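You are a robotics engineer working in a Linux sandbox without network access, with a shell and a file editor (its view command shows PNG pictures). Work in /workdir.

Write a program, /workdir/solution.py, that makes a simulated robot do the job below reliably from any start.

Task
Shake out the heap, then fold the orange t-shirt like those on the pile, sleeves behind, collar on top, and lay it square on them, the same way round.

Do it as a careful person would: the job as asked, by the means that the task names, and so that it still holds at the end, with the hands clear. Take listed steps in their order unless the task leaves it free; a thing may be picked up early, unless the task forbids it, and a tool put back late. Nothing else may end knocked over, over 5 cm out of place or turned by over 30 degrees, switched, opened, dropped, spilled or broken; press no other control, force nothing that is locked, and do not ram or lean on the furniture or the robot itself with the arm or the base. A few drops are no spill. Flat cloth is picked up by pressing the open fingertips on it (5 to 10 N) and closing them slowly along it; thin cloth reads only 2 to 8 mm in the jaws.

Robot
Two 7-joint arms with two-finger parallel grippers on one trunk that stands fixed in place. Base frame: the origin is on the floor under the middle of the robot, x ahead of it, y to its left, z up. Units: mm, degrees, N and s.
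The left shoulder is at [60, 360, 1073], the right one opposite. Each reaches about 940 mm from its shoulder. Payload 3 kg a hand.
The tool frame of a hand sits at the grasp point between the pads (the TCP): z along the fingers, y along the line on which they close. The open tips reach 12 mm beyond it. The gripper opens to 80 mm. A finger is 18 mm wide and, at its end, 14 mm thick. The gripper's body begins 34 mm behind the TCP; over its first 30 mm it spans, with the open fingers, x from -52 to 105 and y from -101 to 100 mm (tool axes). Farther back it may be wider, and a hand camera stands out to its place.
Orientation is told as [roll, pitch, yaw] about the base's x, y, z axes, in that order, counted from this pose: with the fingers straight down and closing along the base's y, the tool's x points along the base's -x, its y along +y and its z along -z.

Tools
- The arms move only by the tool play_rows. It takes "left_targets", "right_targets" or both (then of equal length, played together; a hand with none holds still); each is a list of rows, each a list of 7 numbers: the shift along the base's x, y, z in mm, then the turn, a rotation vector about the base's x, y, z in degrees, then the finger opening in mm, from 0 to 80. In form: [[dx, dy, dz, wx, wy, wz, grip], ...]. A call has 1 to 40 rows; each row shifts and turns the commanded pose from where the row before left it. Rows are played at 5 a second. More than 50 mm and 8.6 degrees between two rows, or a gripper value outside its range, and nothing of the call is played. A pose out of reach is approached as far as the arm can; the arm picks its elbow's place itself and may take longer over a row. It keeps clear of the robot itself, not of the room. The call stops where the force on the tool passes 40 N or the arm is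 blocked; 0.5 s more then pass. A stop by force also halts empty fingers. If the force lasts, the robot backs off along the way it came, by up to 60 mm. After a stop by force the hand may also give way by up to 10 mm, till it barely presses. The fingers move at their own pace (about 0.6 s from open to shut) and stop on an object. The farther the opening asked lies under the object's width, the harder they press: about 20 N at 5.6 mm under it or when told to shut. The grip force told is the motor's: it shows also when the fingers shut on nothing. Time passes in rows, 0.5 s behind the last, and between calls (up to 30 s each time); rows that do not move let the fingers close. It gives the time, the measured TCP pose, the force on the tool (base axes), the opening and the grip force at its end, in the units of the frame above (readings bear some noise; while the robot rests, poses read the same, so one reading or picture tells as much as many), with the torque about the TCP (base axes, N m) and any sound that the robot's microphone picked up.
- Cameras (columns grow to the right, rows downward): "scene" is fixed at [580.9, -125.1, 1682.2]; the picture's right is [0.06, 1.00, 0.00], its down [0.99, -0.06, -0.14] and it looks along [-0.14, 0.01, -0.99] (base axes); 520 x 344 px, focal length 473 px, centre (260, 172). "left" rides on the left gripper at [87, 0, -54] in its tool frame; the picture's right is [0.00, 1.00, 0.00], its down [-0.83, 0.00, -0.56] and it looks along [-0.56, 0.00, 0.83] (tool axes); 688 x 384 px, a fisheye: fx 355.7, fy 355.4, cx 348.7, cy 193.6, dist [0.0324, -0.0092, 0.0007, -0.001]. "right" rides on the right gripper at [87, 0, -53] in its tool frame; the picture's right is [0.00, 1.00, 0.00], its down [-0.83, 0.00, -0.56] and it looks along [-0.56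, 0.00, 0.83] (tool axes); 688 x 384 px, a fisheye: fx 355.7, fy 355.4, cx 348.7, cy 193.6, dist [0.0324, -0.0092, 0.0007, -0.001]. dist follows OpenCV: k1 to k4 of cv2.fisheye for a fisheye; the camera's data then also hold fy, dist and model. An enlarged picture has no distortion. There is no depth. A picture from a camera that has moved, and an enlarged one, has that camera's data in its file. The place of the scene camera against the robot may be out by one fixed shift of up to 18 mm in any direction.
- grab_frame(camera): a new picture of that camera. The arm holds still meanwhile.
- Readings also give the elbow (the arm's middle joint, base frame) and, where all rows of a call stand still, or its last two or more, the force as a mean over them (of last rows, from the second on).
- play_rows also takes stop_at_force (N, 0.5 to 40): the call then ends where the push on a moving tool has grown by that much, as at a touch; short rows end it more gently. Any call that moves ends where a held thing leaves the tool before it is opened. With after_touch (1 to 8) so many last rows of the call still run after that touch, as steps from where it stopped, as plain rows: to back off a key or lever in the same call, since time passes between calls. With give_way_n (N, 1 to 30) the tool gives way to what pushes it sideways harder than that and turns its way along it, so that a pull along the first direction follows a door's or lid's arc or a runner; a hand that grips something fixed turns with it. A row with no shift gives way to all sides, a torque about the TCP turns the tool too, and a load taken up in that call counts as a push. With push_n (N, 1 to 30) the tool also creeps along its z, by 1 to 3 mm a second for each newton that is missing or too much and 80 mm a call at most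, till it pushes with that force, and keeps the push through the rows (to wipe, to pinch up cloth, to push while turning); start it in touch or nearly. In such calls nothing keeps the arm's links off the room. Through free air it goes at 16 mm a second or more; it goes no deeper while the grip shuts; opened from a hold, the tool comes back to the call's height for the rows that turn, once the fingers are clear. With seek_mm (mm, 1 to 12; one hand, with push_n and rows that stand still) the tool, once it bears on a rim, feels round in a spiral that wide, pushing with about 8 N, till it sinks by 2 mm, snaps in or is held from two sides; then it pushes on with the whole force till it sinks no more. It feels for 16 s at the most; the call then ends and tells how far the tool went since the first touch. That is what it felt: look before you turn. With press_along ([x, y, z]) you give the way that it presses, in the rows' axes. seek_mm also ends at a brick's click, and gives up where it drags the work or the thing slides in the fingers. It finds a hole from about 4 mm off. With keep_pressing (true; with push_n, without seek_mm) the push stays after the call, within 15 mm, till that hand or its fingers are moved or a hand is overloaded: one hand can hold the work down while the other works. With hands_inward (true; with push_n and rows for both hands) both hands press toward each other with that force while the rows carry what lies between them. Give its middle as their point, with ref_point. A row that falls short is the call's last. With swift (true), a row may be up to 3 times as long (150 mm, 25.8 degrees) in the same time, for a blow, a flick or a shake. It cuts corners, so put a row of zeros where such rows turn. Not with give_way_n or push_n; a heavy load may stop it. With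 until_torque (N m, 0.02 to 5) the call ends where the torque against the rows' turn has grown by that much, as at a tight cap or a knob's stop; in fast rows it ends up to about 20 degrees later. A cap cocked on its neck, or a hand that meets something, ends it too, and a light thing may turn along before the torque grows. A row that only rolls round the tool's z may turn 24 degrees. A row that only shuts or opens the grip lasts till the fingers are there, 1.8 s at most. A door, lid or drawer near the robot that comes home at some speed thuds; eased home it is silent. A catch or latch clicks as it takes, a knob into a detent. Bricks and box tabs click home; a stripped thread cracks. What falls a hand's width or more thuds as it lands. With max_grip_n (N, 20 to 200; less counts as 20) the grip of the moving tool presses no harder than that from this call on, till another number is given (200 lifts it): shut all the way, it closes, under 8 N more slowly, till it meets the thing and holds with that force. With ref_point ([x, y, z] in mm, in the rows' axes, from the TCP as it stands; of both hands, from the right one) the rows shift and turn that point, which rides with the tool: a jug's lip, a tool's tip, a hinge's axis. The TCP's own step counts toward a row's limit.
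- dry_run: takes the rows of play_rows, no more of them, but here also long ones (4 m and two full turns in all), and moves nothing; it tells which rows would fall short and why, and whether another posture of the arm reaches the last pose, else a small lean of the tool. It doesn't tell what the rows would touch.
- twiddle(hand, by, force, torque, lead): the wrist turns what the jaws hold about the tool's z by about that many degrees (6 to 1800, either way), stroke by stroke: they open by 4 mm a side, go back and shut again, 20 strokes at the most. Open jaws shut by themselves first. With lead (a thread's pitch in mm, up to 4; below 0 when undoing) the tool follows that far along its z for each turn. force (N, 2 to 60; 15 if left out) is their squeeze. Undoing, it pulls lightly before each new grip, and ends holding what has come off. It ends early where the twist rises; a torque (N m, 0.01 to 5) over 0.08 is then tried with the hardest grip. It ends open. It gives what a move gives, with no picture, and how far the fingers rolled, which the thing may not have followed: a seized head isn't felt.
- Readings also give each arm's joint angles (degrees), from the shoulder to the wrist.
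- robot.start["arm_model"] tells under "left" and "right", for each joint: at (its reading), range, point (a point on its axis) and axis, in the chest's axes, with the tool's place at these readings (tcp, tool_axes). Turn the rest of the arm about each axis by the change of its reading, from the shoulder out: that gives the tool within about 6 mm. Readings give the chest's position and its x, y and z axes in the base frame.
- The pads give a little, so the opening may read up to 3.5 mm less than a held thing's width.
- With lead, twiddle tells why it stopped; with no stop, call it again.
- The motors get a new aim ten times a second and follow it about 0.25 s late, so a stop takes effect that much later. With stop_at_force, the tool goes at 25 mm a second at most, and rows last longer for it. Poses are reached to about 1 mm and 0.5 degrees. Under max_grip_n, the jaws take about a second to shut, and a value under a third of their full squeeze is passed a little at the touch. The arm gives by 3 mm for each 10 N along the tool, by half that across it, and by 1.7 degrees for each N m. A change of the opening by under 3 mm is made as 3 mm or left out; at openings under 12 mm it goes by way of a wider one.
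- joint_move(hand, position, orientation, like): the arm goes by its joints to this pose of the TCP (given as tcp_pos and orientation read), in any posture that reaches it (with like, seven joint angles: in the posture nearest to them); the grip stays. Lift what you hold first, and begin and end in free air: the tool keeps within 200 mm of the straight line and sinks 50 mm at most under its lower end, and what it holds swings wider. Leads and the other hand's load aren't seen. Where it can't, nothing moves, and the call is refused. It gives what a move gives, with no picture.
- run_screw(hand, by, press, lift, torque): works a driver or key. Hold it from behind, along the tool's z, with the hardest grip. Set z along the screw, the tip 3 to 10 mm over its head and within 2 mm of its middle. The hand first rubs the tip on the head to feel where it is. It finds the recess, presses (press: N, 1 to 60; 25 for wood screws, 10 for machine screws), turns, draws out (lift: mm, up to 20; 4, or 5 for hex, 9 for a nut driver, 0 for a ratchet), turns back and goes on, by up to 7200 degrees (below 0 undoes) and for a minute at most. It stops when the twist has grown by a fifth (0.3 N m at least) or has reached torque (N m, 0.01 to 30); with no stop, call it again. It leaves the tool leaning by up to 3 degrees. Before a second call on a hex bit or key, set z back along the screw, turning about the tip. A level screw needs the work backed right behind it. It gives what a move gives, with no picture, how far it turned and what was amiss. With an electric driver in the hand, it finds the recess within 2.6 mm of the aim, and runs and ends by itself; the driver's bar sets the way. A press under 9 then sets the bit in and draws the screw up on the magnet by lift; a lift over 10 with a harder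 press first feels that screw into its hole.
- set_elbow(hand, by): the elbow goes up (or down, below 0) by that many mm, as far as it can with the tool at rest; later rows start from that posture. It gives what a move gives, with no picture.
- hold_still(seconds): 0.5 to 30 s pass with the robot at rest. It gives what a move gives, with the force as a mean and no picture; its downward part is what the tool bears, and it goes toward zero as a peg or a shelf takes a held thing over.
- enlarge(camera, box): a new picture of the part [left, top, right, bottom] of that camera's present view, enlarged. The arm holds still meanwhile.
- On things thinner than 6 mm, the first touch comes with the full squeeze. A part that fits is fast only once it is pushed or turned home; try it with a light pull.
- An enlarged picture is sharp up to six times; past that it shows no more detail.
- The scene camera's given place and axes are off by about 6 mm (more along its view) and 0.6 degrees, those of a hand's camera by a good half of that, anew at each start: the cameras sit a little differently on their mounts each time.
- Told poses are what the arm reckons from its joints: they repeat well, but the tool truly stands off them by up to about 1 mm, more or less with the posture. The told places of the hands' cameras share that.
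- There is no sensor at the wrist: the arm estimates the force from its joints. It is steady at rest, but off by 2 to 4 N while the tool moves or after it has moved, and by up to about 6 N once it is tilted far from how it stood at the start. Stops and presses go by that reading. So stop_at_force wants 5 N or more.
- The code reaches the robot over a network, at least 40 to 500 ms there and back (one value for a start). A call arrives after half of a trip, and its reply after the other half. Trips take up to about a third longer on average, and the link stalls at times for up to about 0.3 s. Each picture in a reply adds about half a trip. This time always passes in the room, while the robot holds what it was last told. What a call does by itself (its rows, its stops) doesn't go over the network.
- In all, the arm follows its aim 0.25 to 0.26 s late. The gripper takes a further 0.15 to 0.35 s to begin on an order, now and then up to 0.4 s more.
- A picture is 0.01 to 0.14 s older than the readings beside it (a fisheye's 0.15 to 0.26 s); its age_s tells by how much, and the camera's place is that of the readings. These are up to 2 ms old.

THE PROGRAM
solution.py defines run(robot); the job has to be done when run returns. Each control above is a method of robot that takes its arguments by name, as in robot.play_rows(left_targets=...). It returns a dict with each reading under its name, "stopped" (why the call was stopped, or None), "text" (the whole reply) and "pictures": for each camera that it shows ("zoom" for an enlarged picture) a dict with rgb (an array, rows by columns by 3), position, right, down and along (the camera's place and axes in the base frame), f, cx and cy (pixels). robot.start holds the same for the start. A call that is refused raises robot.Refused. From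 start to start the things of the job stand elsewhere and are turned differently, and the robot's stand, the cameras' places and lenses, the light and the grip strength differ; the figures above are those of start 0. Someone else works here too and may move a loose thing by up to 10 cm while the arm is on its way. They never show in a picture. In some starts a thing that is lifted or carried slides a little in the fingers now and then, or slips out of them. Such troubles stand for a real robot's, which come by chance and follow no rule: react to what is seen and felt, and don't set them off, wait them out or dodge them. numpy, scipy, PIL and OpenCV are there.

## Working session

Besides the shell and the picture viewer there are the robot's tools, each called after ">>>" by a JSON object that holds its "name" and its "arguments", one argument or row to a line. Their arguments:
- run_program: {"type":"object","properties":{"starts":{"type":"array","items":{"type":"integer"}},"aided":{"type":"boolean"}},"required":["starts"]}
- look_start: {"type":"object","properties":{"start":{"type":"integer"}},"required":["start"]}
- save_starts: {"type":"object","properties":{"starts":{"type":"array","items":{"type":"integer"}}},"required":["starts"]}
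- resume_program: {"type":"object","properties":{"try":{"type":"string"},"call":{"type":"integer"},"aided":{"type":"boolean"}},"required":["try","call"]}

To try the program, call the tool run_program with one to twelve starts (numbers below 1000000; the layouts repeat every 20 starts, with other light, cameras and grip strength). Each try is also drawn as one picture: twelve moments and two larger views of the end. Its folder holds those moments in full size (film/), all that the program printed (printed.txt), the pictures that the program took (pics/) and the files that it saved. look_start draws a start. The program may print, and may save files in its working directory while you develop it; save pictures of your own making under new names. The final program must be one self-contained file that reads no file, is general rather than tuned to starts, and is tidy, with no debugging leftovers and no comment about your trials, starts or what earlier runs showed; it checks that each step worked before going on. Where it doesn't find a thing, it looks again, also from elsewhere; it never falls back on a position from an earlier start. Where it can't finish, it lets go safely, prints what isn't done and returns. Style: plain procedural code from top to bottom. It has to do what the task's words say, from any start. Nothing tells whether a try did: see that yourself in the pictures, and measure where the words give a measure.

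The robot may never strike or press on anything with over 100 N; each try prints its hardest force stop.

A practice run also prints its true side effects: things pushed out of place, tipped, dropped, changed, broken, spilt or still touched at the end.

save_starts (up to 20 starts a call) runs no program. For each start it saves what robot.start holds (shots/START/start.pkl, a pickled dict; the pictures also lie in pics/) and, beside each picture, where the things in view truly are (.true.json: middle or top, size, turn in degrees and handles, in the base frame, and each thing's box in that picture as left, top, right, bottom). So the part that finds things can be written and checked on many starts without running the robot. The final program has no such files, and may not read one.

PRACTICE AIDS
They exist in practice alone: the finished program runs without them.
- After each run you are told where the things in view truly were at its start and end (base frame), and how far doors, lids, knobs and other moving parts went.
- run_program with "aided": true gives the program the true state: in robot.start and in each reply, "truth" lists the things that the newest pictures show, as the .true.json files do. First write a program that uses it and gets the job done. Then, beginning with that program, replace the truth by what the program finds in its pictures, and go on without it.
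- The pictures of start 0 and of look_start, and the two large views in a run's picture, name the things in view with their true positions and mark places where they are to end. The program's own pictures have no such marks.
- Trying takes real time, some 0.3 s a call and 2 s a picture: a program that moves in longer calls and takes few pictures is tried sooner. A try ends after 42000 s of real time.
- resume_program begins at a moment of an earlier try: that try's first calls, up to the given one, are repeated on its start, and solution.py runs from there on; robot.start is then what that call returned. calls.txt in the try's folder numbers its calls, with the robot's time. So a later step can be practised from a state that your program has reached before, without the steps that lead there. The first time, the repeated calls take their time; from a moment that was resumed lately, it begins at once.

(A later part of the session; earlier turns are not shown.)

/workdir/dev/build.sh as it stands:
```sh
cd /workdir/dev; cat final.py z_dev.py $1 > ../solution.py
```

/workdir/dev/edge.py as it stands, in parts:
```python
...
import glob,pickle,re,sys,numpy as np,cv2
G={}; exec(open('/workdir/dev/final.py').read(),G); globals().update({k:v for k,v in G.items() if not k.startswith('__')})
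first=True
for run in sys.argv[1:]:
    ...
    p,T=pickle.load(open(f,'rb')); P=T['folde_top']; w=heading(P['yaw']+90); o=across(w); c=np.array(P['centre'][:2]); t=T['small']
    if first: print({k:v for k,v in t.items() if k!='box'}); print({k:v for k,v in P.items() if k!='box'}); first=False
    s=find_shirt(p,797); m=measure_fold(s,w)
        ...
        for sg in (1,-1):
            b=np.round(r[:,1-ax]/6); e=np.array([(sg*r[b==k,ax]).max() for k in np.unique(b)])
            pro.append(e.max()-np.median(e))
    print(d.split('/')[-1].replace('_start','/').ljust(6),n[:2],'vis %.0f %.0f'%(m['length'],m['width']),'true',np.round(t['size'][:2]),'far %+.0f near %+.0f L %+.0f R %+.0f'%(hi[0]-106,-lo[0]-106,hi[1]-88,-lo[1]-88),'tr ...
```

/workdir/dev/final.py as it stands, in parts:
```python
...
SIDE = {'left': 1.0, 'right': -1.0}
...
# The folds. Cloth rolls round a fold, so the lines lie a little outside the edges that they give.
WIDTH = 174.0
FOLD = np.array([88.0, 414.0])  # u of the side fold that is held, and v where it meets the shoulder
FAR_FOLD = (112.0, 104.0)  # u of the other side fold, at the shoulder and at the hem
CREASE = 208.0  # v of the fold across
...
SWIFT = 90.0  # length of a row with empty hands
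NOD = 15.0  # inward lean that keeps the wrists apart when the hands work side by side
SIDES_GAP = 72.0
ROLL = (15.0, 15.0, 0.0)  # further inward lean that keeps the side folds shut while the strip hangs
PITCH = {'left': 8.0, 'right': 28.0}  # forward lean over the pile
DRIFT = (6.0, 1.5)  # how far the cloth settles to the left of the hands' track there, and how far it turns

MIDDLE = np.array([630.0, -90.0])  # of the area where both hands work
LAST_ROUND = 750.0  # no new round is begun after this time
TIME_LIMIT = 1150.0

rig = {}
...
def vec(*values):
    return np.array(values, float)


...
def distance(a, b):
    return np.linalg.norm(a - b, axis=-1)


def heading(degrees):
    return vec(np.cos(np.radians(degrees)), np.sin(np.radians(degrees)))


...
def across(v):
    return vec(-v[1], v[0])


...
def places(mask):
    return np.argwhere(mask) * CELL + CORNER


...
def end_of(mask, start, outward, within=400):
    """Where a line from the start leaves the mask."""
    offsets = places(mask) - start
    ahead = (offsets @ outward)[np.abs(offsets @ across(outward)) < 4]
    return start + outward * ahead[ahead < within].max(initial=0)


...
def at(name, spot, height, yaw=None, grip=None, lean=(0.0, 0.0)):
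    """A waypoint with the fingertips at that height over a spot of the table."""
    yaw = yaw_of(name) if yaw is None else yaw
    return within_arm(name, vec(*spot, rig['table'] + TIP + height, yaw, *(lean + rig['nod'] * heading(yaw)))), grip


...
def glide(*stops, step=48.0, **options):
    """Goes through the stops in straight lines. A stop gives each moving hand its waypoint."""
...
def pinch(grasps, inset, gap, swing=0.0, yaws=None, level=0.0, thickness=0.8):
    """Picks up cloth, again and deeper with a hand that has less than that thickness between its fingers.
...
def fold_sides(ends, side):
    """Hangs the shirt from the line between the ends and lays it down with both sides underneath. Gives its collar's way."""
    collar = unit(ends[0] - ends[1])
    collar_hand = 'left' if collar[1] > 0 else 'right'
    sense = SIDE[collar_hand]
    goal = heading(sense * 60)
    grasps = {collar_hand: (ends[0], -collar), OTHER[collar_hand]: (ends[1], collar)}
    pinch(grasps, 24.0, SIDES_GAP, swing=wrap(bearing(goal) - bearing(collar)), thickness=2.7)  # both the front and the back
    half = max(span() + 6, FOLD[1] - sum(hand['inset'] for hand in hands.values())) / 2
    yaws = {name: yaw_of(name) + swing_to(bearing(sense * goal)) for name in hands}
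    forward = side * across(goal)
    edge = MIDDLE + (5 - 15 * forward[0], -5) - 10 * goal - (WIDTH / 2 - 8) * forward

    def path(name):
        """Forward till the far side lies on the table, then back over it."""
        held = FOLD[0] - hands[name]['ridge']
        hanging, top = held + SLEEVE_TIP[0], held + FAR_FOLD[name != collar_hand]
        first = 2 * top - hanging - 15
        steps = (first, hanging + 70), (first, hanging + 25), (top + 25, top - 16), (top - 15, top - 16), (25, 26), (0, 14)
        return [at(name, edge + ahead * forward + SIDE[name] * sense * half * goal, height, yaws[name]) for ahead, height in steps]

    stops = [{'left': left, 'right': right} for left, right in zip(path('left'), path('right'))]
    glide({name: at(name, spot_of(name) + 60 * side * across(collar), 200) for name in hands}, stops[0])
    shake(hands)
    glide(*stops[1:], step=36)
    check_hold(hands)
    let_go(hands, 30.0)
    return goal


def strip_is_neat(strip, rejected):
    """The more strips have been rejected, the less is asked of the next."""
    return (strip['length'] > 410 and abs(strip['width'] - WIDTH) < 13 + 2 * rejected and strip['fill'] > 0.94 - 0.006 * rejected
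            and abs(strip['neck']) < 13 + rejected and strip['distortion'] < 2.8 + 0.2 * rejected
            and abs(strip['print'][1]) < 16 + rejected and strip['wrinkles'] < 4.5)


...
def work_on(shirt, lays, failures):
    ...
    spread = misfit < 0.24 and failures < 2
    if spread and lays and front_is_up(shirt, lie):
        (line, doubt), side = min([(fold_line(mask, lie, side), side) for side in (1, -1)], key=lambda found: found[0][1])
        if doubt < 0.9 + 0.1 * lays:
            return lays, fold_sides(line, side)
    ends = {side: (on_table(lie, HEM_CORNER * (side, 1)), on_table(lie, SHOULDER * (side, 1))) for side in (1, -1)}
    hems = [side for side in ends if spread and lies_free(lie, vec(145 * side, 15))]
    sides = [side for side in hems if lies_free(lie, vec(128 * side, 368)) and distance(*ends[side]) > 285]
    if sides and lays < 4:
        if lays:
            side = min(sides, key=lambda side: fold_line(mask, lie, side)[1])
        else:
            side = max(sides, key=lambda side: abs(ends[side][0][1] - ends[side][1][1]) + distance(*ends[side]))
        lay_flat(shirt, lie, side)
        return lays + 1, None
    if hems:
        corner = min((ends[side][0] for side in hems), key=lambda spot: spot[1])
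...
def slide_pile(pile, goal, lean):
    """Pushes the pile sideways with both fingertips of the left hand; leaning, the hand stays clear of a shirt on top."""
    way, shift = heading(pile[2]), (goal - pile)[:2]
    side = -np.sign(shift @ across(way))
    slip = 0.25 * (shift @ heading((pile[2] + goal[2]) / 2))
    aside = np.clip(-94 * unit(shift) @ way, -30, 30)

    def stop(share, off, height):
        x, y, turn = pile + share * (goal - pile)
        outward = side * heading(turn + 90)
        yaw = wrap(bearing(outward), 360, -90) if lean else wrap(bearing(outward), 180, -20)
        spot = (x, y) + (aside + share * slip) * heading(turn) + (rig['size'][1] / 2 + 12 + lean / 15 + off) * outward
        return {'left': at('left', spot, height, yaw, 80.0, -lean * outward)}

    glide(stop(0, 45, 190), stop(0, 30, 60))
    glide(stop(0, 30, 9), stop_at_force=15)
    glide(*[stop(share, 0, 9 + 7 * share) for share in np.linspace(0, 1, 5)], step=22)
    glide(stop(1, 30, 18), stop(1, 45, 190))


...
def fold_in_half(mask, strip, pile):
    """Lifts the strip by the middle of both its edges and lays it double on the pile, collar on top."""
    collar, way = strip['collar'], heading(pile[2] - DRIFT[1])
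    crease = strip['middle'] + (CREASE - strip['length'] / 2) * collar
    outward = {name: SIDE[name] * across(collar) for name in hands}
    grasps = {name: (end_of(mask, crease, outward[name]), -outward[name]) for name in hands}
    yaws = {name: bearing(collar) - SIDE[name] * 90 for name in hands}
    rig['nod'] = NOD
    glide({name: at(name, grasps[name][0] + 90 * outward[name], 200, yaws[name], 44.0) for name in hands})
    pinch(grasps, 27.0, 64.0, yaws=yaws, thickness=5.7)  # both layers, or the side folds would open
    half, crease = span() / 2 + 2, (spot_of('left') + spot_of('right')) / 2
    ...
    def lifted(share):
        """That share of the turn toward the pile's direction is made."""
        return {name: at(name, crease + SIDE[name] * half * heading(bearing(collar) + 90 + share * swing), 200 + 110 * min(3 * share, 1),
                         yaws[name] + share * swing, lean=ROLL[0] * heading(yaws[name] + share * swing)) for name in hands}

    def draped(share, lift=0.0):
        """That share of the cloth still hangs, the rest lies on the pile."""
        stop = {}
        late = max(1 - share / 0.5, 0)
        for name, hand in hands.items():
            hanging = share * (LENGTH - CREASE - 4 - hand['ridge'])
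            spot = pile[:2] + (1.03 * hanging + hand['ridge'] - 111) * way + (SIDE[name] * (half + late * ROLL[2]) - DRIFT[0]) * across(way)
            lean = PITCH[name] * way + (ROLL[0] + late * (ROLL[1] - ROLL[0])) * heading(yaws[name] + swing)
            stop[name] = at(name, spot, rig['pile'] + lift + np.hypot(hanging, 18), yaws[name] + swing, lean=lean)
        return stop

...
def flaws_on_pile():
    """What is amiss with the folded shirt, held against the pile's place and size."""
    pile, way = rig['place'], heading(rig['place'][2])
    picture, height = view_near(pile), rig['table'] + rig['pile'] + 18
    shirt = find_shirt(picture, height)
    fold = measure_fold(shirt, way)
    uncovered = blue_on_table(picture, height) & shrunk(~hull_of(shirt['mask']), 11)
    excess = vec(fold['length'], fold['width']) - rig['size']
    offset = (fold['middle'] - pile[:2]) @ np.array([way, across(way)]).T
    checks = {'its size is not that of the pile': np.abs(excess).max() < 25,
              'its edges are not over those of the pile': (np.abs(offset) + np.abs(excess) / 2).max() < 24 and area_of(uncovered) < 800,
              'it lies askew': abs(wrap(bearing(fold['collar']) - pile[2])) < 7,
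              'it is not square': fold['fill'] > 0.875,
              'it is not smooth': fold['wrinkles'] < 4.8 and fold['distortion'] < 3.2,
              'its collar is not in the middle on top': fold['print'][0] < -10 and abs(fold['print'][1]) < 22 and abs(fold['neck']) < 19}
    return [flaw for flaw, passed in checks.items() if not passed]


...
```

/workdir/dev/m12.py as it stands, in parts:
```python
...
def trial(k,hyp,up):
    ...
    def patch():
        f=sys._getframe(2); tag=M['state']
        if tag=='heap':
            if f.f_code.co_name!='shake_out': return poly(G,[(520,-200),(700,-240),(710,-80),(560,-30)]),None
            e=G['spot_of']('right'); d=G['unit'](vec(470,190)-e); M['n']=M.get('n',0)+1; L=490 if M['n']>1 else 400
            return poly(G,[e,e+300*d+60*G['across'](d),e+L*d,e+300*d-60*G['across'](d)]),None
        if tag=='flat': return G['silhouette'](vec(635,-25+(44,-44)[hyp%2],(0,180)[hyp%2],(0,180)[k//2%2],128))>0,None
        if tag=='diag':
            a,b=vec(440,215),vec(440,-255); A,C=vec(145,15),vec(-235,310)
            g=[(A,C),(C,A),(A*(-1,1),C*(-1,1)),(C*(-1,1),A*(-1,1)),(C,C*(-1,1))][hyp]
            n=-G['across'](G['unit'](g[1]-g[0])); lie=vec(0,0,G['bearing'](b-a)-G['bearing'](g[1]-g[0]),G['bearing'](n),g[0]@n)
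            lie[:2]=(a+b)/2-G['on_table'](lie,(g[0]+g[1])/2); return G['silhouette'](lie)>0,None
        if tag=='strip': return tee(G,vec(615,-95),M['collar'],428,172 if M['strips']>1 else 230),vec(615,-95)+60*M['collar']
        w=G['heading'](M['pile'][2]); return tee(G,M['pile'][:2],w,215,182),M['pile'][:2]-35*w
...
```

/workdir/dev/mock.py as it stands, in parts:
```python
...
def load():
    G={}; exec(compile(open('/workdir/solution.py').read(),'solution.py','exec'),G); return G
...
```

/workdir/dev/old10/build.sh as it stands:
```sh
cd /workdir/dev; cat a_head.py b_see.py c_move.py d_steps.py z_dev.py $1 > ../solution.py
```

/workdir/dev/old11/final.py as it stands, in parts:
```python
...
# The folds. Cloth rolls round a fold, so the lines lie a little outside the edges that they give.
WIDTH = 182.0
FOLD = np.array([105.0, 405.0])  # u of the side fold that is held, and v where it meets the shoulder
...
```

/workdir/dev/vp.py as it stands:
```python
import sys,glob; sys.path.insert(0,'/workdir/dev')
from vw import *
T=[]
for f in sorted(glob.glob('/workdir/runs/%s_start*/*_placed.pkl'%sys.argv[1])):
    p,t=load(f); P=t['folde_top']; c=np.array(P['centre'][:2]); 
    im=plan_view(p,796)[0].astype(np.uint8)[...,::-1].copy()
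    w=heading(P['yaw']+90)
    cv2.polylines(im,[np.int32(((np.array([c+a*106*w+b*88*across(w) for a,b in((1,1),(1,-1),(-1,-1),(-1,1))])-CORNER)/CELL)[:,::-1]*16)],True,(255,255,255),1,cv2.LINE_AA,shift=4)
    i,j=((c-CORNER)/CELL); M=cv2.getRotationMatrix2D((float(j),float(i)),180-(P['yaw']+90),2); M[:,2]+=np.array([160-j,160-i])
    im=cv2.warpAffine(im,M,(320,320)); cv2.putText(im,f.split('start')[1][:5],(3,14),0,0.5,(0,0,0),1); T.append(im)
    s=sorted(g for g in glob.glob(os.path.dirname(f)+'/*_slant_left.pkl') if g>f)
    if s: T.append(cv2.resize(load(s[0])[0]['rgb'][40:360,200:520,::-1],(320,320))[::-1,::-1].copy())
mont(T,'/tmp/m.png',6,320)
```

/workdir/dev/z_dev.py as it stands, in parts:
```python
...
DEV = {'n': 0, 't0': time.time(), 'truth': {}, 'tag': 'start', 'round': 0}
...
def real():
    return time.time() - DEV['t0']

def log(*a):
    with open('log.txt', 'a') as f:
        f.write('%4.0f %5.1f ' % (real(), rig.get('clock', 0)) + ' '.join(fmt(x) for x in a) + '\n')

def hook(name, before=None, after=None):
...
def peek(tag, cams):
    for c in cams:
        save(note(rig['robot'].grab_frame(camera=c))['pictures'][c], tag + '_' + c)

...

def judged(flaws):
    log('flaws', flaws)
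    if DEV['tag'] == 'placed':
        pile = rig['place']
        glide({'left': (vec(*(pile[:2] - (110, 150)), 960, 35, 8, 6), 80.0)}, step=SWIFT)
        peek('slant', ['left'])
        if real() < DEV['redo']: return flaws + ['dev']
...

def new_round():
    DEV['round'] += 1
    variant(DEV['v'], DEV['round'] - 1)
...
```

```bash
cd /workdir; python3 - <<'E'
s=open('dev/edge.py').read()
s=s.replace("'true',np.round(t['size'][:2]),","'true ext',np.round(np.r_[k.max(0)-(114.5,94.5),-k.min(0)-(114.5,94.5)][[0,2,1,3]]).astype(int),'size',np.round(np.ptp((np.array(t['corners'])[:,:2])@np.array([m['collar'],across(m['collar'])]).T,axis=0)).astype(int),")
s=s.replace("    pro=[]\n","    pro=[]; k=(np.array(t['corners'])[:,:2]-c)@np.array([w,o]).T\n").replace("for k in np.unique(b)","for kk in np.unique(b)").replace("b==k,","b==kk,").replace("first=True","first=False")
open('dev/edge.py','w').write(s)
E
python3 dev/edge.py 016 017
```

```text
016/20 09 vis 219 201 true ext [-19  -8   7   1] size [208 197] far -7 near +10 L +16 R +7 true c [-8.  4.] vis c [-9.  6.] pro [14  2 10  6]
016/20 25 vis 221 209 true ext [-14 -12  11  -4] size [203 199] far -2 near +8 L +28 R +1 true c [-7. 14.] vis c [-6. 14.] pro [14  4  8  2]
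016/21 17 vis 227 200 true ext [-20 -11  17  -2] size [196 204] far +3 near +10 L +24 R -3 true c [-5.  9.] vis c [-4. 13.] pro [12  4 10 10]
016/22 09 vis 223 207 true ext [-15 -21  13   7] size [203 209] far +13 near -5 L +14 R +13 true c [1. 0.] vis c [10. -1.] pro [10  8  6 10]
016/22 25 vis 219 218 true ext [-16 -12   5   7] size [200 201] far +13 near -7 L +23 R +16 true c [2. 5.] vis c [11.  2.] pro [ 9  3 11  4]
016/23 15 vis 227 210 true ext [-11 -10   9  16] size [217 214] far +3 near +6 L +17 R +14 true c [-2.  2.] vis c [-2.  4.] pro [ 9  7 13  4]
016/25 11 vis 226 216 true ext [  1 -20   4   9] size [211 195] far +15 near -2 L +21 R +16 true c [-1.  5.] vis c [8. 4.] pro [11  4 17  7]
016/27 14 vis 215 200 true ext [ -1 -23  24 -10] size [205 202] far +17 near -16 L +21 R -0 true c [10.  9.] vis c [16.  8.] pro [10  3 12  8]
016/32 15 vis 223 197 true ext [-10 -11  10  -3] size [204 191] far -0 near +11 L +16 R +4 true c [-8.  3.] vis c [-6.  4.] pro [12  3  4  6]
016/34 11 vis 218 190 true ext [ -5 -21  13 -18] size [202 185] far +3 near +2 L +26 R -16 true c [-5. 14.] vis c [-0. 18.] pro [11  5 10  7]
016/37 13 vis 225 205 true ext [-19  -3  17  -3] size [195 204] far +5 near +9 L +18 R +6 true c [-8.  5.] vis c [-2.  0.] pro [12  4  6 12]
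017/44 13 vis 219 180 true ext [ -4 -13 -24  10] size [212 177] far +9 near -5 L -20 R +22 true c [ -1. -15.] vis c [  7. -22.] pro [9 5 7 2]
017/45 14 vis 228 181 true ext [  0 -12 -17   4] size [209 167] far +14 near +2 L -4 R +10 true c [-3. -6.] vis c [ 7. -5.] pro [11  4  6  3]
017/48 11 vis 215 191 true ext [-16 -19   6  -7] size [193 188] far +2 near -1 L +8 R +4 true c [-5. -3.] vis c [1. 2.] pro [11  5 11  2]
017/49 10 vis 223 196 true ext [  6 -31  -5  -7] size [208 185] far +25 near -12 L -4 R +18 true c [ 8. -7.] vis c [ 16. -15.] pro [12  4  4 13]
017/50 11 vis 218 178 true ext [-16 -16 -12  -5] size [198 172] far +5 near -1 L -12 R +11 true c [ -2. -11.] vis c [  3. -13.] pro [11  5  7  7]
017/55 16 vis 229 201 true ext [-11   1 -12  16] size [202 190] far +2 near +18 L +8 R +13 true c [-9. -3.] vis c [-7.  7.] pro [14  6 19  3]
017/56 13 vis 227 196 true ext [ -9 -13 -20  26] size [199 195] far +10 near +4 L -14 R +30 true c [ -3. -15.] vis c [  3. -16.] pro [ 9  5 18 10]
017/58 21 vis 225 165 true ext [ 1 -4 -8 -6] size [211 155] far +15 near +4 L -9 R +4 true c [-8. -4.] vis c [ 5. -8.] pro [17  7  7  7]
017/59 13 vis 223 176 true ext [  2 -24  -9  -4] size [211 169] far +22 near -13 L -5 R +2 true c [ 4. -2.] vis c [17. -4.] pro [9 6 2 5]
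```

```bash
cd /workdir; python3 - <<'E'
s=open('dev/final.py').read()
def rep(a,b,n=1):
    global s
    assert s.count(a)==n,(a,s.count(a)); s=s.replace(a,b)
rep("WIDTH = 174.0","WIDTH = 182.0")
rep("FOLD = np.array([88.0, 414.0])","FOLD = np.array([93.0, 411.0])")
rep("FAR_FOLD = (112.0, 104.0)","FAR_FOLD = (116.0, 106.0)")
rep("SIDES_GAP = 72.0\n","")
rep("pinch(grasps, 24.0, SIDES_GAP,","pinch(grasps, 24.0, 70.0,")
rep("ROLL = (15.0, 15.0, 0.0)  # further inward lean that keeps the side folds shut while the strip hangs","ROLL = 24.0  # further inward lean that keeps the side folds shut while the strip hangs")
rep("DRIFT = (6.0, 1.5)  # how far the cloth settles to the left of the hands' track there, and how far it turns\n","")
rep("heading(pile[2] - DRIFT[1])","heading(pile[2])")
rep("lean=ROLL[0] * heading","lean=ROLL * heading")
rep("        late = max(1 - share / 0.5, 0)\n","        roll = np.interp(share, (0, 0.5), (15, ROLL))\n")
rep("hand['ridge'] - 111) * way + (SIDE[name] * (half + late * ROLL[2]) - DRIFT[0]) * across(way)","hand['ridge'] - 113) * way + SIDE[name] * half * across(way)")
rep("(ROLL[0] + late * (ROLL[1] - ROLL[0])) * heading","roll * heading")
rep("""abs(strip['width'] - WIDTH) < 13 + 2 * rejected and strip['fill'] > 0.94 - 0.006 * rejected
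            and abs(strip['neck']) < 13 + rejected and strip['distortion'] < 2.8 + 0.2 * rejected
            and abs(strip['print'][1]) < 16 + rejected and strip['wrinkles'] < 4.5)""","""abs(strip['width'] - WIDTH) < 14 + rejected and strip['fill'] > 0.93 - 0.005 * rejected
            and abs(strip['neck']) < 13 + rejected and strip['distortion'] < 2.8 + 0.2 * rejected
            and abs(strip['print'][1]) < 16 + rejected)""")
rep("if sides and lays < 4:","if sides and lays < (4 if misfit < 0.09 else 2):")
rep("""    offset = (fold['middle'] - pile[:2]) @ np.array([way, across(way)]).T
""","""    low, high = np.percentile((places(shirt['mask']) - pile[:2]) @ np.array([way, across(way)]).T, [0.3, 99.7], axis=0)
    overhang = np.array([high, -low]) - rig['size'] / 2
    axis = fold['middle'] + np.outer(np.linspace(-0.45, 0.4, 18), fold['length'] * fold['collar'])
    flanks = [[distance(end_of(shirt['mask'], start, side * across(fold['collar'])), start) for start in axis] for side in (1, -1)]
""")
rep("(np.abs(offset) + np.abs(excess) / 2).max() < 24 and","np.abs(overhang).max() < 23 and")
rep("""              'it is not square': fold['fill'] > 0.875,
""","""              'it is not square': fold['fill'] > 0.875,
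              'a part of it sticks out': (np.max(flanks, axis=1) - np.median(flanks, axis=1)).max() < 15,
""")
rep("fold['wrinkles'] < 4.8","fold['wrinkles'] < 6")
rep("LAST_ROUND = 750.0","LAST_ROUND = 1200.0")
rep("TIME_LIMIT = 1150.0","TIME_LIMIT = 1600.0")
open('dev/final.py','w').write(s)

z=open('dev/z_dev.py').read()
a=z.index("def judged(flaws):"); b=z.index("def new_round")
z=z[:a]+'''def slant(tag):
    pile = rig['place']
    glide({'left': (vec(*(pile[:2] - (110, 150)), 960, 35, 8, 6), 80.0)}, step=SWIFT)
    peek(tag, ['left'])

_flaws = flaws_on_pile
def judged(flaws):
    log('flaws', flaws)
    if DEV['tag'] == 'placed':
        slant('slant')
        if DEV['pat']():
            DEV['tag'] = 'patted'
            pat()
            flaws = _flaws(); log('flaws', flaws)
            slant('slantp')
        if real() < DEV['redo']: return flaws + ['dev']
hook('flaws_on_pile', after=judged)

'''+z[b:]
open('dev/z_dev.py','w').write(z)
open('dev/e13.py','w').write('''
DEV.update(redo=8200, no_round=9200, no_step=13800, pat=lambda: True)
def variant(v, r):
    pass
def pat():
    pile, way = rig['place'], heading(rig['place'][2])
    def over(ahead, height):
        return {'left': at('left', pile[:2] + ahead * way, rig['pile'] + height, pile[2], 80.0)}
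    glide(over(-80, 140), step=SWIFT)
    for ahead in (-80, -15, 50):
        glide(over(ahead, 65), over(ahead, 45))
        glide(over(ahead, 21), step=9)
        glide(over(ahead, 65), step=24)
    glide(over(50, 140))
''')
E
sed -i 's/428,172 if/428,182 if/' dev/m12.py; sh dev/build.sh e13.py; cd dev; python3 m12.py 0 1 2 3; cd ..; python3 - <<'E'
import glob,pickle,numpy as np
G={}; exec(open('/workdir/dev/final.py').read(),G)
for run in ('016','017'):
  for f in sorted(glob.glob(f'/workdir/runs/{run}_start*/*_placed.pkl')):
    p,T=pickle.load(open(f,'rb')); P=T['folde_top']
    G['rig'].update(place=np.array([*P['centre'][:2],P['yaw']+90]),table=738.,pile=40.,size=np.array([215.,179.]))
    G['view_near']=lambda s:p
    print(f.split('runs/')[1][:14],[x[:22] for x in G['flaws_on_pile']()])
E
```

```text
== layout 0 hyp 1 up 0
252 s: folding again, since dev
The shirt lies folded on the pile.
   clock 479
   0   8.0 felt -2.0
   0  15.8 felt -2.0
   5 187.0 felt 44.0
   6 232.2 flaws []
   6 250.4 flaws []
   9 394.9 felt 44.0
  10 440.1 flaws []
  10 458.3 flaws []
  10 476.4 flaws []
== layout 1 hyp 1 up 1
251 s: folding again, since dev
The shirt lies folded on the pile.
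   clock 476
   0   8.0 felt -2.0
   0  15.8 felt -2.0
   5 186.6 felt 44.0
   5 230.2 flaws []
   6 248.8 flaws []
  10 393.3 felt 44.0
  10 436.9 flaws []
  10 455.5 flaws []
  11 473.6 flaws []
== layout 2 hyp 2 up 0
254 s: folding again, since dev
The shirt lies folded on the pile.
   clock 480
   0   8.0 felt -2.0
   0  16.0 felt -2.0
   6 187.8 felt 44.0
   6 233.4 flaws []
   6 251.6 flaws []
  10 396.3 felt 44.0
  10 441.9 flaws []
  10 460.1 flaws []
  11 478.0 flaws []
== layout 3 hyp 0 up 1
252 s: folding again, since dev
The shirt lies folded on the pile.
   clock 476
   0   8.2 felt -2.0
   0  16.2 felt -2.0
   6 187.6 felt 44.0
   6 232.0 flaws []
   6 250.2 flaws []
  10 393.7 felt 44.0
  10 438.1 flaws []
  10 456.3 flaws []
  11 474.0 flaws []
016_start20/09 []
016_start20/25 ['its size is not that o', 'its edges are not over', 'its collar is not in t']
016_start21/17 ['its edges are not over']
016_start22/09 ['its size is not that o']
016_start22/25 ['its size is not that o']
016_start23/15 ['its size is not that o', 'its collar is not in t']
016_start25/11 ['its size is not that o', 'a part of it sticks ou']
016_start27/14 []
016_start32/15 ['its collar is not in t']
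016_start34/11 ['its edges are not over', 'its collar is not in t']
016_start37/13 ['its size is not that o']
017_start44/13 ['it is not smooth']
017_start45/14 []
017_start48/11 []
017_start49/10 ['its edges are not over']
017_start50/11 []
017_start55/16 ['it lies askew', 'a part of it sticks ou', 'its collar is not in t']
017_start56/13 ['its edges are not over', 'a part of it sticks ou']
017_start58/21 []
017_start59/13 []
```

```bash
cd /workdir; sed -i "s/fold\['fill'\] > 0.875/fold['fill'] > 0.885/" dev/final.py; sh dev/build.sh e13.py; python3 -c "exec(open('solution.py').read())"
```

```text
(no output)
```

>>> {"name": "run_program", "arguments": {
  "starts": [60,61,62,63,65,67,69,71,72,74,77,78],
  "aided": true
}}

```text
start 60: the program ran to its end; ended at 950 s after 388 calls; force stops 0; side effects: none; picture: runs/018_start60/film.png
truly, at the start (base frame, mm): small t-shirt middle [612.0, -149.0, 772.0], its own corners (two of the hem, then the upper outer ends) [[691.0, -145.0, 741.0], [619.0, -154.0, 741.0], [563.0, -51.0, 741.0], [667.0, -226.0, 741.0]], the middle of its top edge [528.0, -127.0, 745.0], 20% lying open; folded t-shirt middle [594.0, 463.0, 771.0], turned -66.0 degrees; folded t-shirt middle [606.0, 460.0, 750.0], turned -69.0 degrees
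truly, at the end (base frame, mm): small t-shirt middle [568.0, 459.0, 796.0], its own corners (two of the hem, then the upper outer ends) [[642.0, 509.0, 791.0], [667.0, 448.0, 795.0], [631.0, 491.0, 795.0], [606.0, 463.0, 787.0]], the middle of its top edge [664.0, 519.0, 783.0], 28% lying open; folded t-shirt middle [576.0, 458.0, 771.0], turned -64.0 degrees; folded t-shirt middle [592.0, 452.0, 750.0], turned -64.0 degrees; purple towel middle [908.0, 522.0, 758.0], its own corners [[886.0, 590.0, 743.0], [816.0, 443.0, 743.0], [1026.0, 425.0, 743.0], [906.0, 577.0, 788.0]], 32% lying open
235 s: folding again, since dev
582 s: folding again, since dev
The shirt lies folded on the pile.

start 61: the program ran to its end; ended at 915 s after 344 calls; force stops 0; side effects: none; picture: runs/018_start61/film.png
truly, at the start (base frame, mm): small t-shirt middle [615.0, -153.0, 775.0], its own corners (two of the hem, then the upper outer ends) [[608.0, -197.0, 741.0], [588.0, -147.0, 742.0], [606.0, -37.0, 741.0], [673.0, -193.0, 741.0]], the middle of its top edge [616.0, -124.0, 797.0], 18% lying open; folded t-shirt middle [597.0, 464.0, 771.0], turned -119.0 degrees; folded t-shirt middle [601.0, 456.0, 750.0], turned -121.0 degrees
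truly, at the end (base frame, mm): small t-shirt middle [598.0, 476.0, 795.0], its own corners (two of the hem, then the upper outer ends) [[670.0, 497.0, 783.0], [644.0, 400.0, 788.0], [674.0, 482.0, 796.0], [636.0, 458.0, 790.0]], the middle of its top edge [717.0, 426.0, 773.0], 31% lying open; folded t-shirt middle [598.0, 468.0, 771.0], turned -117.0 degrees; folded t-shirt middle [602.0, 462.0, 750.0], turned -117.0 degrees; purple towel middle [908.0, 523.0, 758.0], its own corners [[886.0, 590.0, 743.0], [816.0, 443.0, 743.0], [1026.0, 425.0, 743.0], [906.0, 577.0, 788.0]], 32% lying open
182 s: the shirt does not hang out to its full length
Not done with the shirt: it is not smooth.

start 62: the program ran to its end; ended at 714 s after 309 calls; force stops 0; side effects: none; picture: runs/018_start62/film.png
truly, at the start (base frame, mm): small t-shirt middle [612.0, -149.0, 772.0], its own corners (two of the hem, then the upper outer ends) [[691.0, -145.0, 741.0], [619.0, -154.0, 741.0], [563.0, -51.0, 741.0], [667.0, -226.0, 741.0]], the middle of its top edge [528.0, -127.0, 745.0], 20% lying open; folded t-shirt middle [650.0, 445.0, 771.0], turned -92.0 degrees
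truly, at the end (base frame, mm): small t-shirt middle [640.0, 445.0, 796.0], its own corners (two of the hem, then the upper outer ends) [[717.0, 503.0, 789.0], [724.0, 403.0, 787.0], [690.0, 475.0, 795.0], [693.0, 417.0, 801.0]], the middle of its top edge [753.0, 450.0, 782.0], 28% lying open; folded t-shirt middle [640.0, 443.0, 771.0], turned -90.0 degrees; folded t-shirt middle [653.0, 434.0, 750.0], turned -90.0 degrees; purple towel middle [908.0, 522.0, 758.0], its own corners [[886.0, 590.0, 743.0], [816.0, 443.0, 743.0], [1026.0, 425.0, 743.0], [906.0, 577.0, 788.0]], 32% lying open
232 s: folding again, since dev
368 s: the shirt does not hang out to its full length
The shirt lies folded on the pile.

start 63: the program ran to its end; ended at 958 s after 405 calls; force stops 1, the hardest at 46 N; side effects: none; picture: runs/018_start63/film.png
truly, at the start (base frame, mm): small t-shirt middle [612.0, -149.0, 772.0], its own corners (two of the hem, then the upper outer ends) [[691.0, -145.0, 741.0], [619.0, -154.0, 741.0], [563.0, -51.0, 741.0], [667.0, -226.0, 741.0]], the middle of its top edge [528.0, -127.0, 745.0], 20% lying open; folded t-shirt middle [632.0, 390.0, 771.0], turned -58.0 degrees; folded t-shirt middle [644.0, 386.0, 750.0], turned -60.0 degrees
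truly, at the end (base frame, mm): small t-shirt middle [489.0, 23.0, 753.0], its own corners (two of the hem, then the upper outer ends) [[567.0, -88.0, 742.0], [472.0, -166.0, 743.0], [642.0, 37.0, 745.0], [425.0, 168.0, 744.0]], the middle of its top edge [471.0, 135.0, 742.0], 43% lying open; folded t-shirt middle [614.0, 376.0, 771.0], turned -55.0 degrees; folded t-shirt middle [629.0, 371.0, 750.0], turned -55.0 degrees; purple towel middle [908.0, 523.0, 758.0], its own corners [[886.0, 590.0, 743.0], [816.0, 443.0, 743.0], [1026.0, 425.0, 743.0], [906.0, 577.0, 788.0]], 32% lying open
232 s: folding again, since dev
508 s: folding again, since dev
653 s: the shirt does not hang out to its full length
752 s: the shirt does not hang out to its full length
849 s: the shirt does not hang out to its full length
950 s: its sides could not be folded neatly
Not done with the shirt: it is not folded; its sides could not be folded neatly.

start 65: the program ran to its end; ended at 948 s after 401 calls; force stops 0; side effects: none; picture: runs/018_start65/film.png
truly, at the start (base frame, mm): small t-shirt middle [618.0, -131.0, 772.0], its own corners (two of the hem, then the upper outer ends) [[539.0, -135.0, 741.0], [611.0, -126.0, 741.0], [667.0, -229.0, 741.0], [563.0, -54.0, 741.0]], the middle of its top edge [702.0, -153.0, 745.0], 21% lying open
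truly, at the end (base frame, mm): small t-shirt middle [603.0, 474.0, 795.0], its own corners (two of the hem, then the upper outer ends) [[689.0, 482.0, 791.0], [694.0, 412.0, 791.0], [658.0, 502.0, 802.0], [651.0, 426.0, 792.0]], the middle of its top edge [709.0, 447.0, 783.0], 26% lying open; folded t-shirt middle [616.0, 478.0, 771.0], turned -107.0 degrees; folded t-shirt middle [624.0, 464.0, 750.0], turned -107.0 degrees; purple towel middle [908.0, 523.0, 758.0], its own corners [[886.0, 590.0, 743.0], [816.0, 443.0, 743.0], [1026.0, 425.0, 743.0], [906.0, 577.0, 788.0]], 32% lying open
346 s: folding again, since its edges are not over those of the pile and it is not smooth and dev
Not done with the shirt: it lies askew.

start 67: the program ran to its end; ended at 521 s after 222 calls; force stops 1, the hardest at 40 N; side effects: none; picture: runs/018_start67/film.png
truly, at the start (base frame, mm): small t-shirt middle [618.0, -131.0, 772.0], its own corners (two of the hem, then the upper outer ends) [[539.0, -135.0, 741.0], [611.0, -126.0, 741.0], [667.0, -229.0, 741.0], [563.0, -54.0, 741.0]], the middle of its top edge [702.0, -153.0, 745.0], 21% lying open
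truly, at the end (base frame, mm): small t-shirt middle [613.0, 465.0, 796.0], its own corners (two of the hem, then the upper outer ends) [[687.0, 475.0, 789.0], [685.0, 369.0, 787.0], [686.0, 473.0, 798.0], [649.0, 444.0, 792.0]], the middle of its top edge [718.0, 433.0, 783.0], 28% lying open; folded t-shirt middle [631.0, 457.0, 771.0], turned -108.0 degrees; folded t-shirt middle [638.0, 444.0, 750.0], turned -109.0 degrees; purple towel middle [908.0, 523.0, 758.0], its own corners [[886.0, 590.0, 743.0], [816.0, 443.0, 743.0], [1026.0, 425.0, 743.0], [906.0, 577.0, 788.0]], 32% lying open
The shirt lies folded on the pile.

start 69: the program ran to its end; ended at 767 s after 303 calls; force stops 2, the hardest at 47 N; side effects: none; picture: runs/018_start69/film.png
truly, at the start (base frame, mm): small t-shirt middle [615.0, -153.0, 775.0], its own corners (two of the hem, then the upper outer ends) [[608.0, -197.0, 741.0], [588.0, -147.0, 742.0], [606.0, -37.0, 741.0], [673.0, -193.0, 741.0]], the middle of its top edge [616.0, -124.0, 797.0], 18% lying open; folded t-shirt middle [593.0, 415.0, 771.0], turned -99.0 degrees; folded t-shirt middle [602.0, 400.0, 750.0], turned -101.0 degrees
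truly, at the end (base frame, mm): small t-shirt middle [586.0, 431.0, 796.0], its own corners (two of the hem, then the upper outer ends) [[652.0, 460.0, 788.0], [675.0, 409.0, 793.0], [635.0, 449.0, 792.0], [655.0, 403.0, 807.0]], the middle of its top edge [690.0, 414.0, 788.0], 28% lying open; folded t-shirt middle [590.0, 421.0, 771.0], turned -96.0 degrees; folded t-shirt middle [600.0, 408.0, 750.0], turned -96.0 degrees; purple towel middle [908.0, 523.0, 758.0], its own corners [[886.0, 590.0, 743.0], [816.0, 443.0, 743.0], [1026.0, 425.0, 743.0], [906.0, 577.0, 788.0]], 32% lying open
236 s: folding again, since dev
Not done with the shirt: it is not square; it is not smooth.

start 71: the program ran to its end; ended at 825 s after 323 calls; force stops 1, the hardest at 40 N; side effects: none; picture: runs/018_start71/film.png
truly, at the start (base frame, mm): small t-shirt middle [618.0, -131.0, 772.0], its own corners (two of the hem, then the upper outer ends) [[539.0, -136.0, 741.0], [611.0, -127.0, 741.0], [667.0, -229.0, 741.0], [563.0, -54.0, 741.0]], the middle of its top edge [702.0, -153.0, 745.0], 21% lying open; folded t-shirt middle [564.0, 382.0, 771.0], turned -92.0 degrees; folded t-shirt middle [574.0, 372.0, 750.0], turned -94.0 degrees
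truly, at the end (base frame, mm): small t-shirt middle [617.0, -86.0, 748.0], its own corners (two of the hem, then the upper outer ends) [[462.0, -262.0, 742.0], [513.0, -282.0, 742.0], [617.0, 48.0, 742.0], [707.0, -2.0, 745.0]], the middle of its top edge [721.0, 79.0, 742.0], 51% lying open; folded t-shirt middle [562.0, 387.0, 771.0], turned -90.0 degrees; folded t-shirt middle [574.0, 380.0, 750.0], turned -90.0 degrees; purple towel middle [908.0, 522.0, 758.0], its own corners [[886.0, 590.0, 743.0], [816.0, 443.0, 743.0], [1026.0, 425.0, 743.0], [906.0, 577.0, 788.0]], 32% lying open
399 s: folding again, since it is not square and dev
816 s: its sides could not be folded neatly
Not done with the shirt: it is not folded; its sides could not be folded neatly.

start 72: the program ran to its end; ended at 928 s after 438 calls; force stops 0; side effects: none; picture: runs/018_start72/film.png
truly, at the start (base frame, mm): small t-shirt middle [612.0, -149.0, 772.0], its own corners (two of the hem, then the upper outer ends) [[691.0, -145.0, 741.0], [619.0, -154.0, 741.0], [563.0, -51.0, 741.0], [667.0, -226.0, 741.0]], the middle of its top edge [528.0, -127.0, 745.0], 20% lying open; folded t-shirt middle [573.0, 469.0, 771.0], turned -102.0 degrees; folded t-shirt middle [581.0, 456.0, 750.0], turned -105.0 degrees
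truly, at the end (base frame, mm): small t-shirt middle [561.0, 465.0, 796.0], its own corners (two of the hem, then the upper outer ends) [[635.0, 452.0, 787.0], [616.0, 408.0, 783.0], [624.0, 489.0, 796.0], [611.0, 423.0, 787.0]], the middle of its top edge [678.0, 451.0, 777.0], 28% lying open; folded t-shirt middle [561.0, 466.0, 771.0], turned -101.0 degrees; folded t-shirt middle [571.0, 448.0, 750.0], turned -100.0 degrees; purple towel middle [908.0, 522.0, 758.0], its own corners [[886.0, 590.0, 743.0], [816.0, 443.0, 743.0], [1026.0, 425.0, 743.0], [906.0, 577.0, 788.0]], 32% lying open
200 s: folding again, since it is not smooth and dev
488 s: folding again, since dev
The shirt lies folded on the pile.

start 74: the program ran to its end; ended at 869 s after 300 calls; force stops 0; side effects: none; picture: runs/018_start74/film.png
truly, at the start (base frame, mm): small t-shirt middle [612.0, -149.0, 772.0], its own corners (two of the hem, then the upper outer ends) [[691.0, -145.0, 741.0], [619.0, -154.0, 741.0], [563.0, -51.0, 741.0], [667.0, -226.0, 741.0]], the middle of its top edge [528.0, -127.0, 745.0], 20% lying open
truly, at the end (base frame, mm): small t-shirt middle [534.0, 7.0, 747.0], its own corners (two of the hem, then the upper outer ends) [[444.0, -226.0, 743.0], [649.0, -213.0, 742.0], [723.0, 89.0, 741.0], [490.0, 111.0, 741.0]], the middle of its top edge [495.0, 204.0, 742.0], 74% lying open; folded t-shirt middle [639.0, 501.0, 771.0], turned -104.0 degrees; folded t-shirt middle [647.0, 489.0, 750.0], turned -106.0 degrees; purple towel middle [908.0, 523.0, 758.0], its own corners [[886.0, 590.0, 743.0], [816.0, 443.0, 743.0], [1026.0, 425.0, 743.0], [906.0, 577.0, 788.0]], 32% lying open
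860 s: its sides could not be folded neatly
Not done with the shirt: it is not folded; its sides could not be folded neatly.

start 77: the program ran to its end; ended at 818 s after 336 calls; force stops 0; side effects: none; picture: runs/018_start77/film.png
truly, at the start (base frame, mm): small t-shirt middle [615.0, -127.0, 775.0], its own corners (two of the hem, then the upper outer ends) [[622.0, -83.0, 741.0], [642.0, -133.0, 742.0], [624.0, -243.0, 741.0], [557.0, -87.0, 741.0]], the middle of its top edge [614.0, -156.0, 796.0], 18% lying open
truly, at the end (base frame, mm): small t-shirt middle [558.0, 432.0, 797.0], its own corners (two of the hem, then the upper outer ends) [[633.0, 485.0, 783.0], [633.0, 439.0, 784.0], [588.0, 489.0, 802.0], [638.0, 421.0, 809.0]], the middle of its top edge [658.0, 482.0, 787.0], 26% lying open; folded t-shirt middle [585.0, 429.0, 771.0], turned -62.0 degrees; folded t-shirt middle [600.0, 422.0, 750.0], turned -61.0 degrees; purple towel middle [908.0, 523.0, 758.0], its own corners [[886.0, 590.0, 743.0], [816.0, 443.0, 743.0], [1026.0, 425.0, 743.0], [906.0, 577.0, 788.0]], 32% lying open
366 s: folding again, since dev
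816 s: the pile is not back in its place
Not done with the shirt: the pile is not back in its place.

start 78: the program ran to its end; ended at 935 s after 418 calls; force stops 0; side effects: none; picture: runs/018_start78/film.png
truly, at the start (base frame, mm): small t-shirt middle [615.0, -127.0, 775.0], its own corners (two of the hem, then the upper outer ends) [[622.0, -83.0, 741.0], [642.0, -133.0, 742.0], [624.0, -243.0, 741.0], [557.0, -87.0, 741.0]], the middle of its top edge [614.0, -157.0, 796.0], 18% lying open; folded t-shirt middle [624.0, 391.0, 771.0], turned -79.0 degrees; folded t-shirt middle [637.0, 392.0, 750.0], turned -81.0 degrees
truly, at the end (base frame, mm): small t-shirt middle [597.0, 390.0, 797.0], its own corners (two of the hem, then the upper outer ends) [[653.0, 411.0, 788.0], [693.0, 383.0, 787.0], [662.0, 443.0, 790.0], [645.0, 368.0, 791.0]], the middle of its top edge [703.0, 453.0, 783.0], 27% lying open; folded t-shirt middle [610.0, 387.0, 771.0], turned -77.0 degrees; folded t-shirt middle [624.0, 385.0, 750.0], turned -77.0 degrees; purple towel middle [908.0, 522.0, 758.0], its own corners [[886.0, 590.0, 743.0], [816.0, 443.0, 743.0], [1026.0, 425.0, 743.0], [906.0, 577.0, 788.0]], 32% lying open
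319 s: folding again, since dev
599 s: a move was stopped: stopped in row 5 (left hand): the held thing left the tool; the commanded pose is now the measured one
Not done with the shirt: its collar is not in the middle on top.
```

```bash
cd /workdir; ls -d runs/018* | wc -l; grep -h -E " (packet|on|flaws) " runs/018_start*/log.txt | wc -l; for d in runs/018_start*; do echo "== ${d##*start}"; grep -E "^ *[0-9]+ +[0-9.]+ (strip|packet|on|flaws|neat|pic [0-9]+ (placed|patted|end) )" $d/log.txt | awk '
$3=="strip"{s=sprintf("S[%s %s f%s w%s b%s nk%s ds%s]",$7,$8,$10,$12,$14,$16,$18)}
$3=="neat"{ if($4=="True") last=s }
$3=="pic"{tag=$4" "$5}
$3=="packet"{p=sprintf("%s %s f%s w%s b%s nk%s ds%s top%s",$7,$8,$10,$12,$14,$16,$18,$20)}
$3=="on"{o=$4" "$5" own"$9}
$3=="flaws"{ $1="";t=$2;$2="";$3=""; if(tag~/placed/) print "   ",last; print "  ",t,tag,p,o,substr($0,1,70)}'; done
```

```text
12
188
== 60
    S[424 185 f0.974 w2.4 b[59.0,7.0] nk-3 ds1.4]
   208.4 9 placed 221 197 f0.909 w3.2 b[-43.0,1.0] nk-1 ds1.6 top820 [-4,-5] -2 own[0,-3]    []
   232.8 11 patted 225 199 f0.910 w2.6 b[-43.0,3.0] nk0 ds1.7 top816 [-4,-6] -2 own[0,-4]    []
    S[425 180 f0.973 w2.5 b[60.0,-9.0] nk-7 ds1.7]
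   556.0 28 placed 220 196 f0.910 w2.7 b[-41.0,-3.0] nk-4 ds2.6 top823 [-7,-7] 1 own[-2,-6]    []
   579.8 30 patted 223 198 f0.910 w2.9 b[-41.0,-2.0] nk-7 ds1.9 top818 [-7,-8] 1 own[-2,-7]    []
    S[424 179 f0.973 w2.9 b[62.0,11.0] nk1 ds1.8]
   899.9 47 placed 218 196 f0.908 w4.4 b[-44.0,13.0] nk11 ds1.3 top823 [-4,-2] 1 own[1,-1]    []
   921.9 49 patted 221 196 f0.915 w3.8 b[-44.0,15.0] nk7 ds1.6 top818 [-4,-3] 3 own[1,-3]    []
   945.8 52 end 221 198 f0.914 w4.2 b[-45.0,16.0] nk4 ds1.7 top818 [-4,0] 4 own[-1,0]    []
== 61
    S[434 198 f0.949 w1.9 b[59.0,-9.0] nk-9 ds2.9]
   874.8 31 placed 228 195 f0.910 w5.0 b[-40.0,-5.0] nk-1 ds3.3 top821 [7,6] 2 own[10,4]    [it is not smooth]
   894.4 33 patted 231 196 f0.910 w3.3 b[-39.0,-4.0] nk0 ds3.2 top816 [6,5] 3 own[9,4]    [it is not smooth]
== 62
    S[426 187 f0.944 w2.3 b[59.0,1.0] nk-12 ds1.2]
   207.8 9 placed 218 201 f0.902 w3.0 b[-52.0,8.0] nk-7 ds1.5 top818 [-7,-10] 4 own[-2,-7]    []
   229.2 11 patted 221 202 f0.903 w3.0 b[-51.0,8.0] nk-8 ds1.1 top812 [-6,-11] 4 own[-1,-8]    []
    S[426 182 f0.967 w2.3 b[61.0,-0.0] nk7 ds1.9]
   667.5 34 placed 224 197 f0.896 w3.9 b[-38.0,5.0] nk7 ds1.9 top820 [2,-2] -2 own[6,1]    []
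   688.7 36 patted 227 199 f0.896 w2.4 b[-39.0,8.0] nk7 ds1.4 top817 [2,-3] -1 own[6,0]    []
   710.3 39 end 227 197 f0.901 w2.5 b[-36.0,8.0] nk5 ds1.4 top817 [2,-2] 0 own[0,1]    []
== 63
    S[427 187 f0.962 w4.3 b[62.0,12.0] nk-4 ds1.4]
   209.7 9 placed 224 197 f0.899 w2.8 b[-38.0,7.0] nk-2 ds1.6 top818 [-3,-14] 2 own[0,-7]    []
   229.3 11 patted 225 197 f0.902 w2.4 b[-38.0,7.0] nk-1 ds1.4 top816 [-2,-15] 3 own[1,-9]    []
    S[425 186 f0.971 w2.8 b[62.0,-2.0] nk-2 ds1.4]
   486.7 27 placed 217 190 f0.932 w3.8 b[-37.0,-5.0] nk-12 ds2.7 top821 [1,-12] -3 own[3,-6]    []
   506.0 29 patted 219 190 f0.933 w3.8 b[-35.0,-4.0] nk-12 ds2.8 top820 [0,-13] -2 own[2,-7]    []
== 65
    S[422 196 f0.927 w3.5 b[50.0,-12.0] nk0 ds2.7]
   323.0 13 placed 213 194 f0.916 w4.5 b[-57.0,-11.0] nk-1 ds5.7 top827 [-30,-18] -2 own[-28,-13]    [its edges are not over those of the pile,it is not smooth]
   343.7 15 patted 215 195 f0.925 w4.1 b[-57.0,-12.0] nk-5 ds5.0 top820 [-30,-17] -2 own[-28,-12]    [its edges are not over those of the pile,it is not smooth]
    S[422 191 f0.941 w2.1 b[59.0,-4.0] nk-14 ds1.4]
   909.8 41 placed 218 190 f0.886 w4.5 b[-42.0,1.0] nk-9 ds1.7 top822 [-8,-17] 8 own[-5,-11]    [it lies askew]
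   927.4 43 patted 221 190 f0.893 w4.8 b[-42.0,1.0] nk-9 ds1.3 top817 [-8,-16] 8 own[-4,-10]    [it lies askew]
== 67
    S[425 192 f0.964 w1.6 b[59.0,-12.0] nk-4 ds2.1]
   476.3 19 placed 218 199 f0.917 w2.6 b[-38.0,-7.0] nk-7 ds2.0 top823 [-23,-9] 6 own[-14,-5]    []
   496.6 21 patted 220 201 f0.921 w2.8 b[-40.0,-6.0] nk-8 ds1.6 top817 [-22,-9] 6 own[-12,-5]    []
   518.2 24 end 220 202 f0.919 w2.8 b[-40.0,-6.0] nk-8 ds1.5 top817 [-22,-6] 7 own[0,0]    []
== 69
    S[422 192 f0.959 w3.3 b[63.0,-3.0] nk-7 ds1.7]
   213.0 9 placed 223 198 f0.914 w4.0 b[-35.0,-1.0] nk-2 ds2.3 top823 [-6,0] 2 own[-2,-3]    []
   234.1 11 patted 226 200 f0.920 w3.3 b[-36.0,-1.0] nk-1 ds2.1 top816 [-5,0] 2 own[-1,-3]    []
    S[424 185 f0.951 w3.4 b[62.0,-2.0] nk-2 ds1.6]
   723.0 33 placed 217 200 f0.878 w3.0 b[-38.0,-1.0] nk-2 ds3.3 top822 [-7,6] 4 own[-3,3]    [it is not square,it is not smooth]
   744.4 35 patted 220 202 f0.875 w3.1 b[-39.0,2.0] nk-5 ds3.4 top818 [-6,5] 5 own[-2,2]    [its size is not that of the pile,it is not square,it is not smooth
== 71
    S[425 176 f0.958 w3.1 b[60.0,14.0] nk0 ds1.7]
   373.9 14 placed 229 182 f0.874 w3.7 b[-39.0,3.0] nk3 ds2.2 top825 [10,1] -7 own[6,-2]    [it lies askew,it is not square]
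   396.4 16 patted 231 182 f0.877 w3.4 b[-39.0,2.0] nk3 ds2.3 top823 [10,0] -5 own[6,-3]    [it is not square]
== 72
    S[427 181 f0.952 w1.9 b[61.0,8.0] nk-1 ds1.2]
   180.5 9 placed 224 185 f0.920 w3.7 b[-42.0,11.0] nk8 ds3.6 top826 [1,-13] 3 own[4,-8]    [it is not smooth]
   198.4 11 patted 227 185 f0.919 w3.2 b[-42.0,10.0] nk9 ds3.6 top820 [2,-13] 2 own[5,-8]    [it is not smooth]
    S[424 176 f0.967 w1.6 b[60.0,12.0] nk4 ds1.7]
   467.7 28 placed 220 181 f0.923 w2.5 b[-41.0,4.0] nk11 ds2.7 top826 [0,-6] 0 own[2,-1]    []
   485.7 30 patted 225 182 f0.922 w2.3 b[-42.0,9.0] nk10 ds2.4 top822 [1,-8] 3 own[2,-3]    []
    S[427 176 f0.963 w1.5 b[60.0,15.0] nk2 ds1.4]
   886.2 52 placed 225 192 f0.913 w2.6 b[-42.0,3.0] nk2 ds1.3 top821 [8,-7] 2 own[10,-2]    []
   904.6 54 patted 229 193 f0.912 w2.2 b[-41.0,7.0] nk0 ds1.4 top816 [7,-9] 5 own[10,-5]    []
   924.6 57 end 230 194 f0.912 w2.4 b[-41.0,7.0] nk-1 ds1.3 top816 [8,-8] 5 own[0,0]    []
== 74
== 77
    S[429 185 f0.938 w2.2 b[61.0,-13.0] nk-8 ds1.1]
   342.4 13 placed 231 189 f0.908 w3.1 b[-35.0,-18.0] nk-9 ds1.3 top826 [5,7] -2 own[8,4]    []
   363.8 15 patted 233 189 f0.916 w2.4 b[-34.0,-17.0] nk-9 ds1.2 top821 [4,7] -2 own[7,4]    []
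    S[432 179 f0.950 w2.3 b[58.0,9.0] nk4 ds1.8]
   778.2 35 placed 223 179 f0.921 w2.2 b[-46.0,5.0] nk0 ds1.8 top828 [-16,17] -2 own[-14,14]    []
   797.5 37 patted 223 181 f0.921 w2.1 b[-44.0,6.0] nk0 ds2.0 top823 [-18,16] -2 own[-16,13]    []
== 78
    S[426 186 f0.964 w2.0 b[63.0,-6.0] nk-3 ds1.5]
   298.1 13 placed 220 186 f0.932 w2.0 b[-38.0,-10.0] nk-17 ds3.8 top826 [1,-13] 4 own[2,-8]    [it is not smooth]
   317.1 15 patted 222 187 f0.936 w1.8 b[-39.0,-8.0] nk-19 ds3.2 top823 [2,-14] 3 own[2,-10]    []
    S[434 184 f0.959 w2.3 b[59.0,14.0] nk8 ds1.9]
   894.7 43 placed 238 181 f0.899 w2.7 b[-43.0,11.0] nk23 ds2.3 top825 [-2,1] 4 own[-1,5]    [its collar is not in the middle on top]
   913.7 45 patted 239 181 f0.911 w2.4 b[-43.0,13.0] nk22 ds2.3 top820 [-1,1] 4 own[0,5]    [its collar is not in the middle on top]
```

```bash
cd /workdir; python3 dev/vp.py 018; python3 -c "
import cv2; print(cv2.imread('/tmp/m.png').shape)"
```

```text
(2240, 1920, 3)
```

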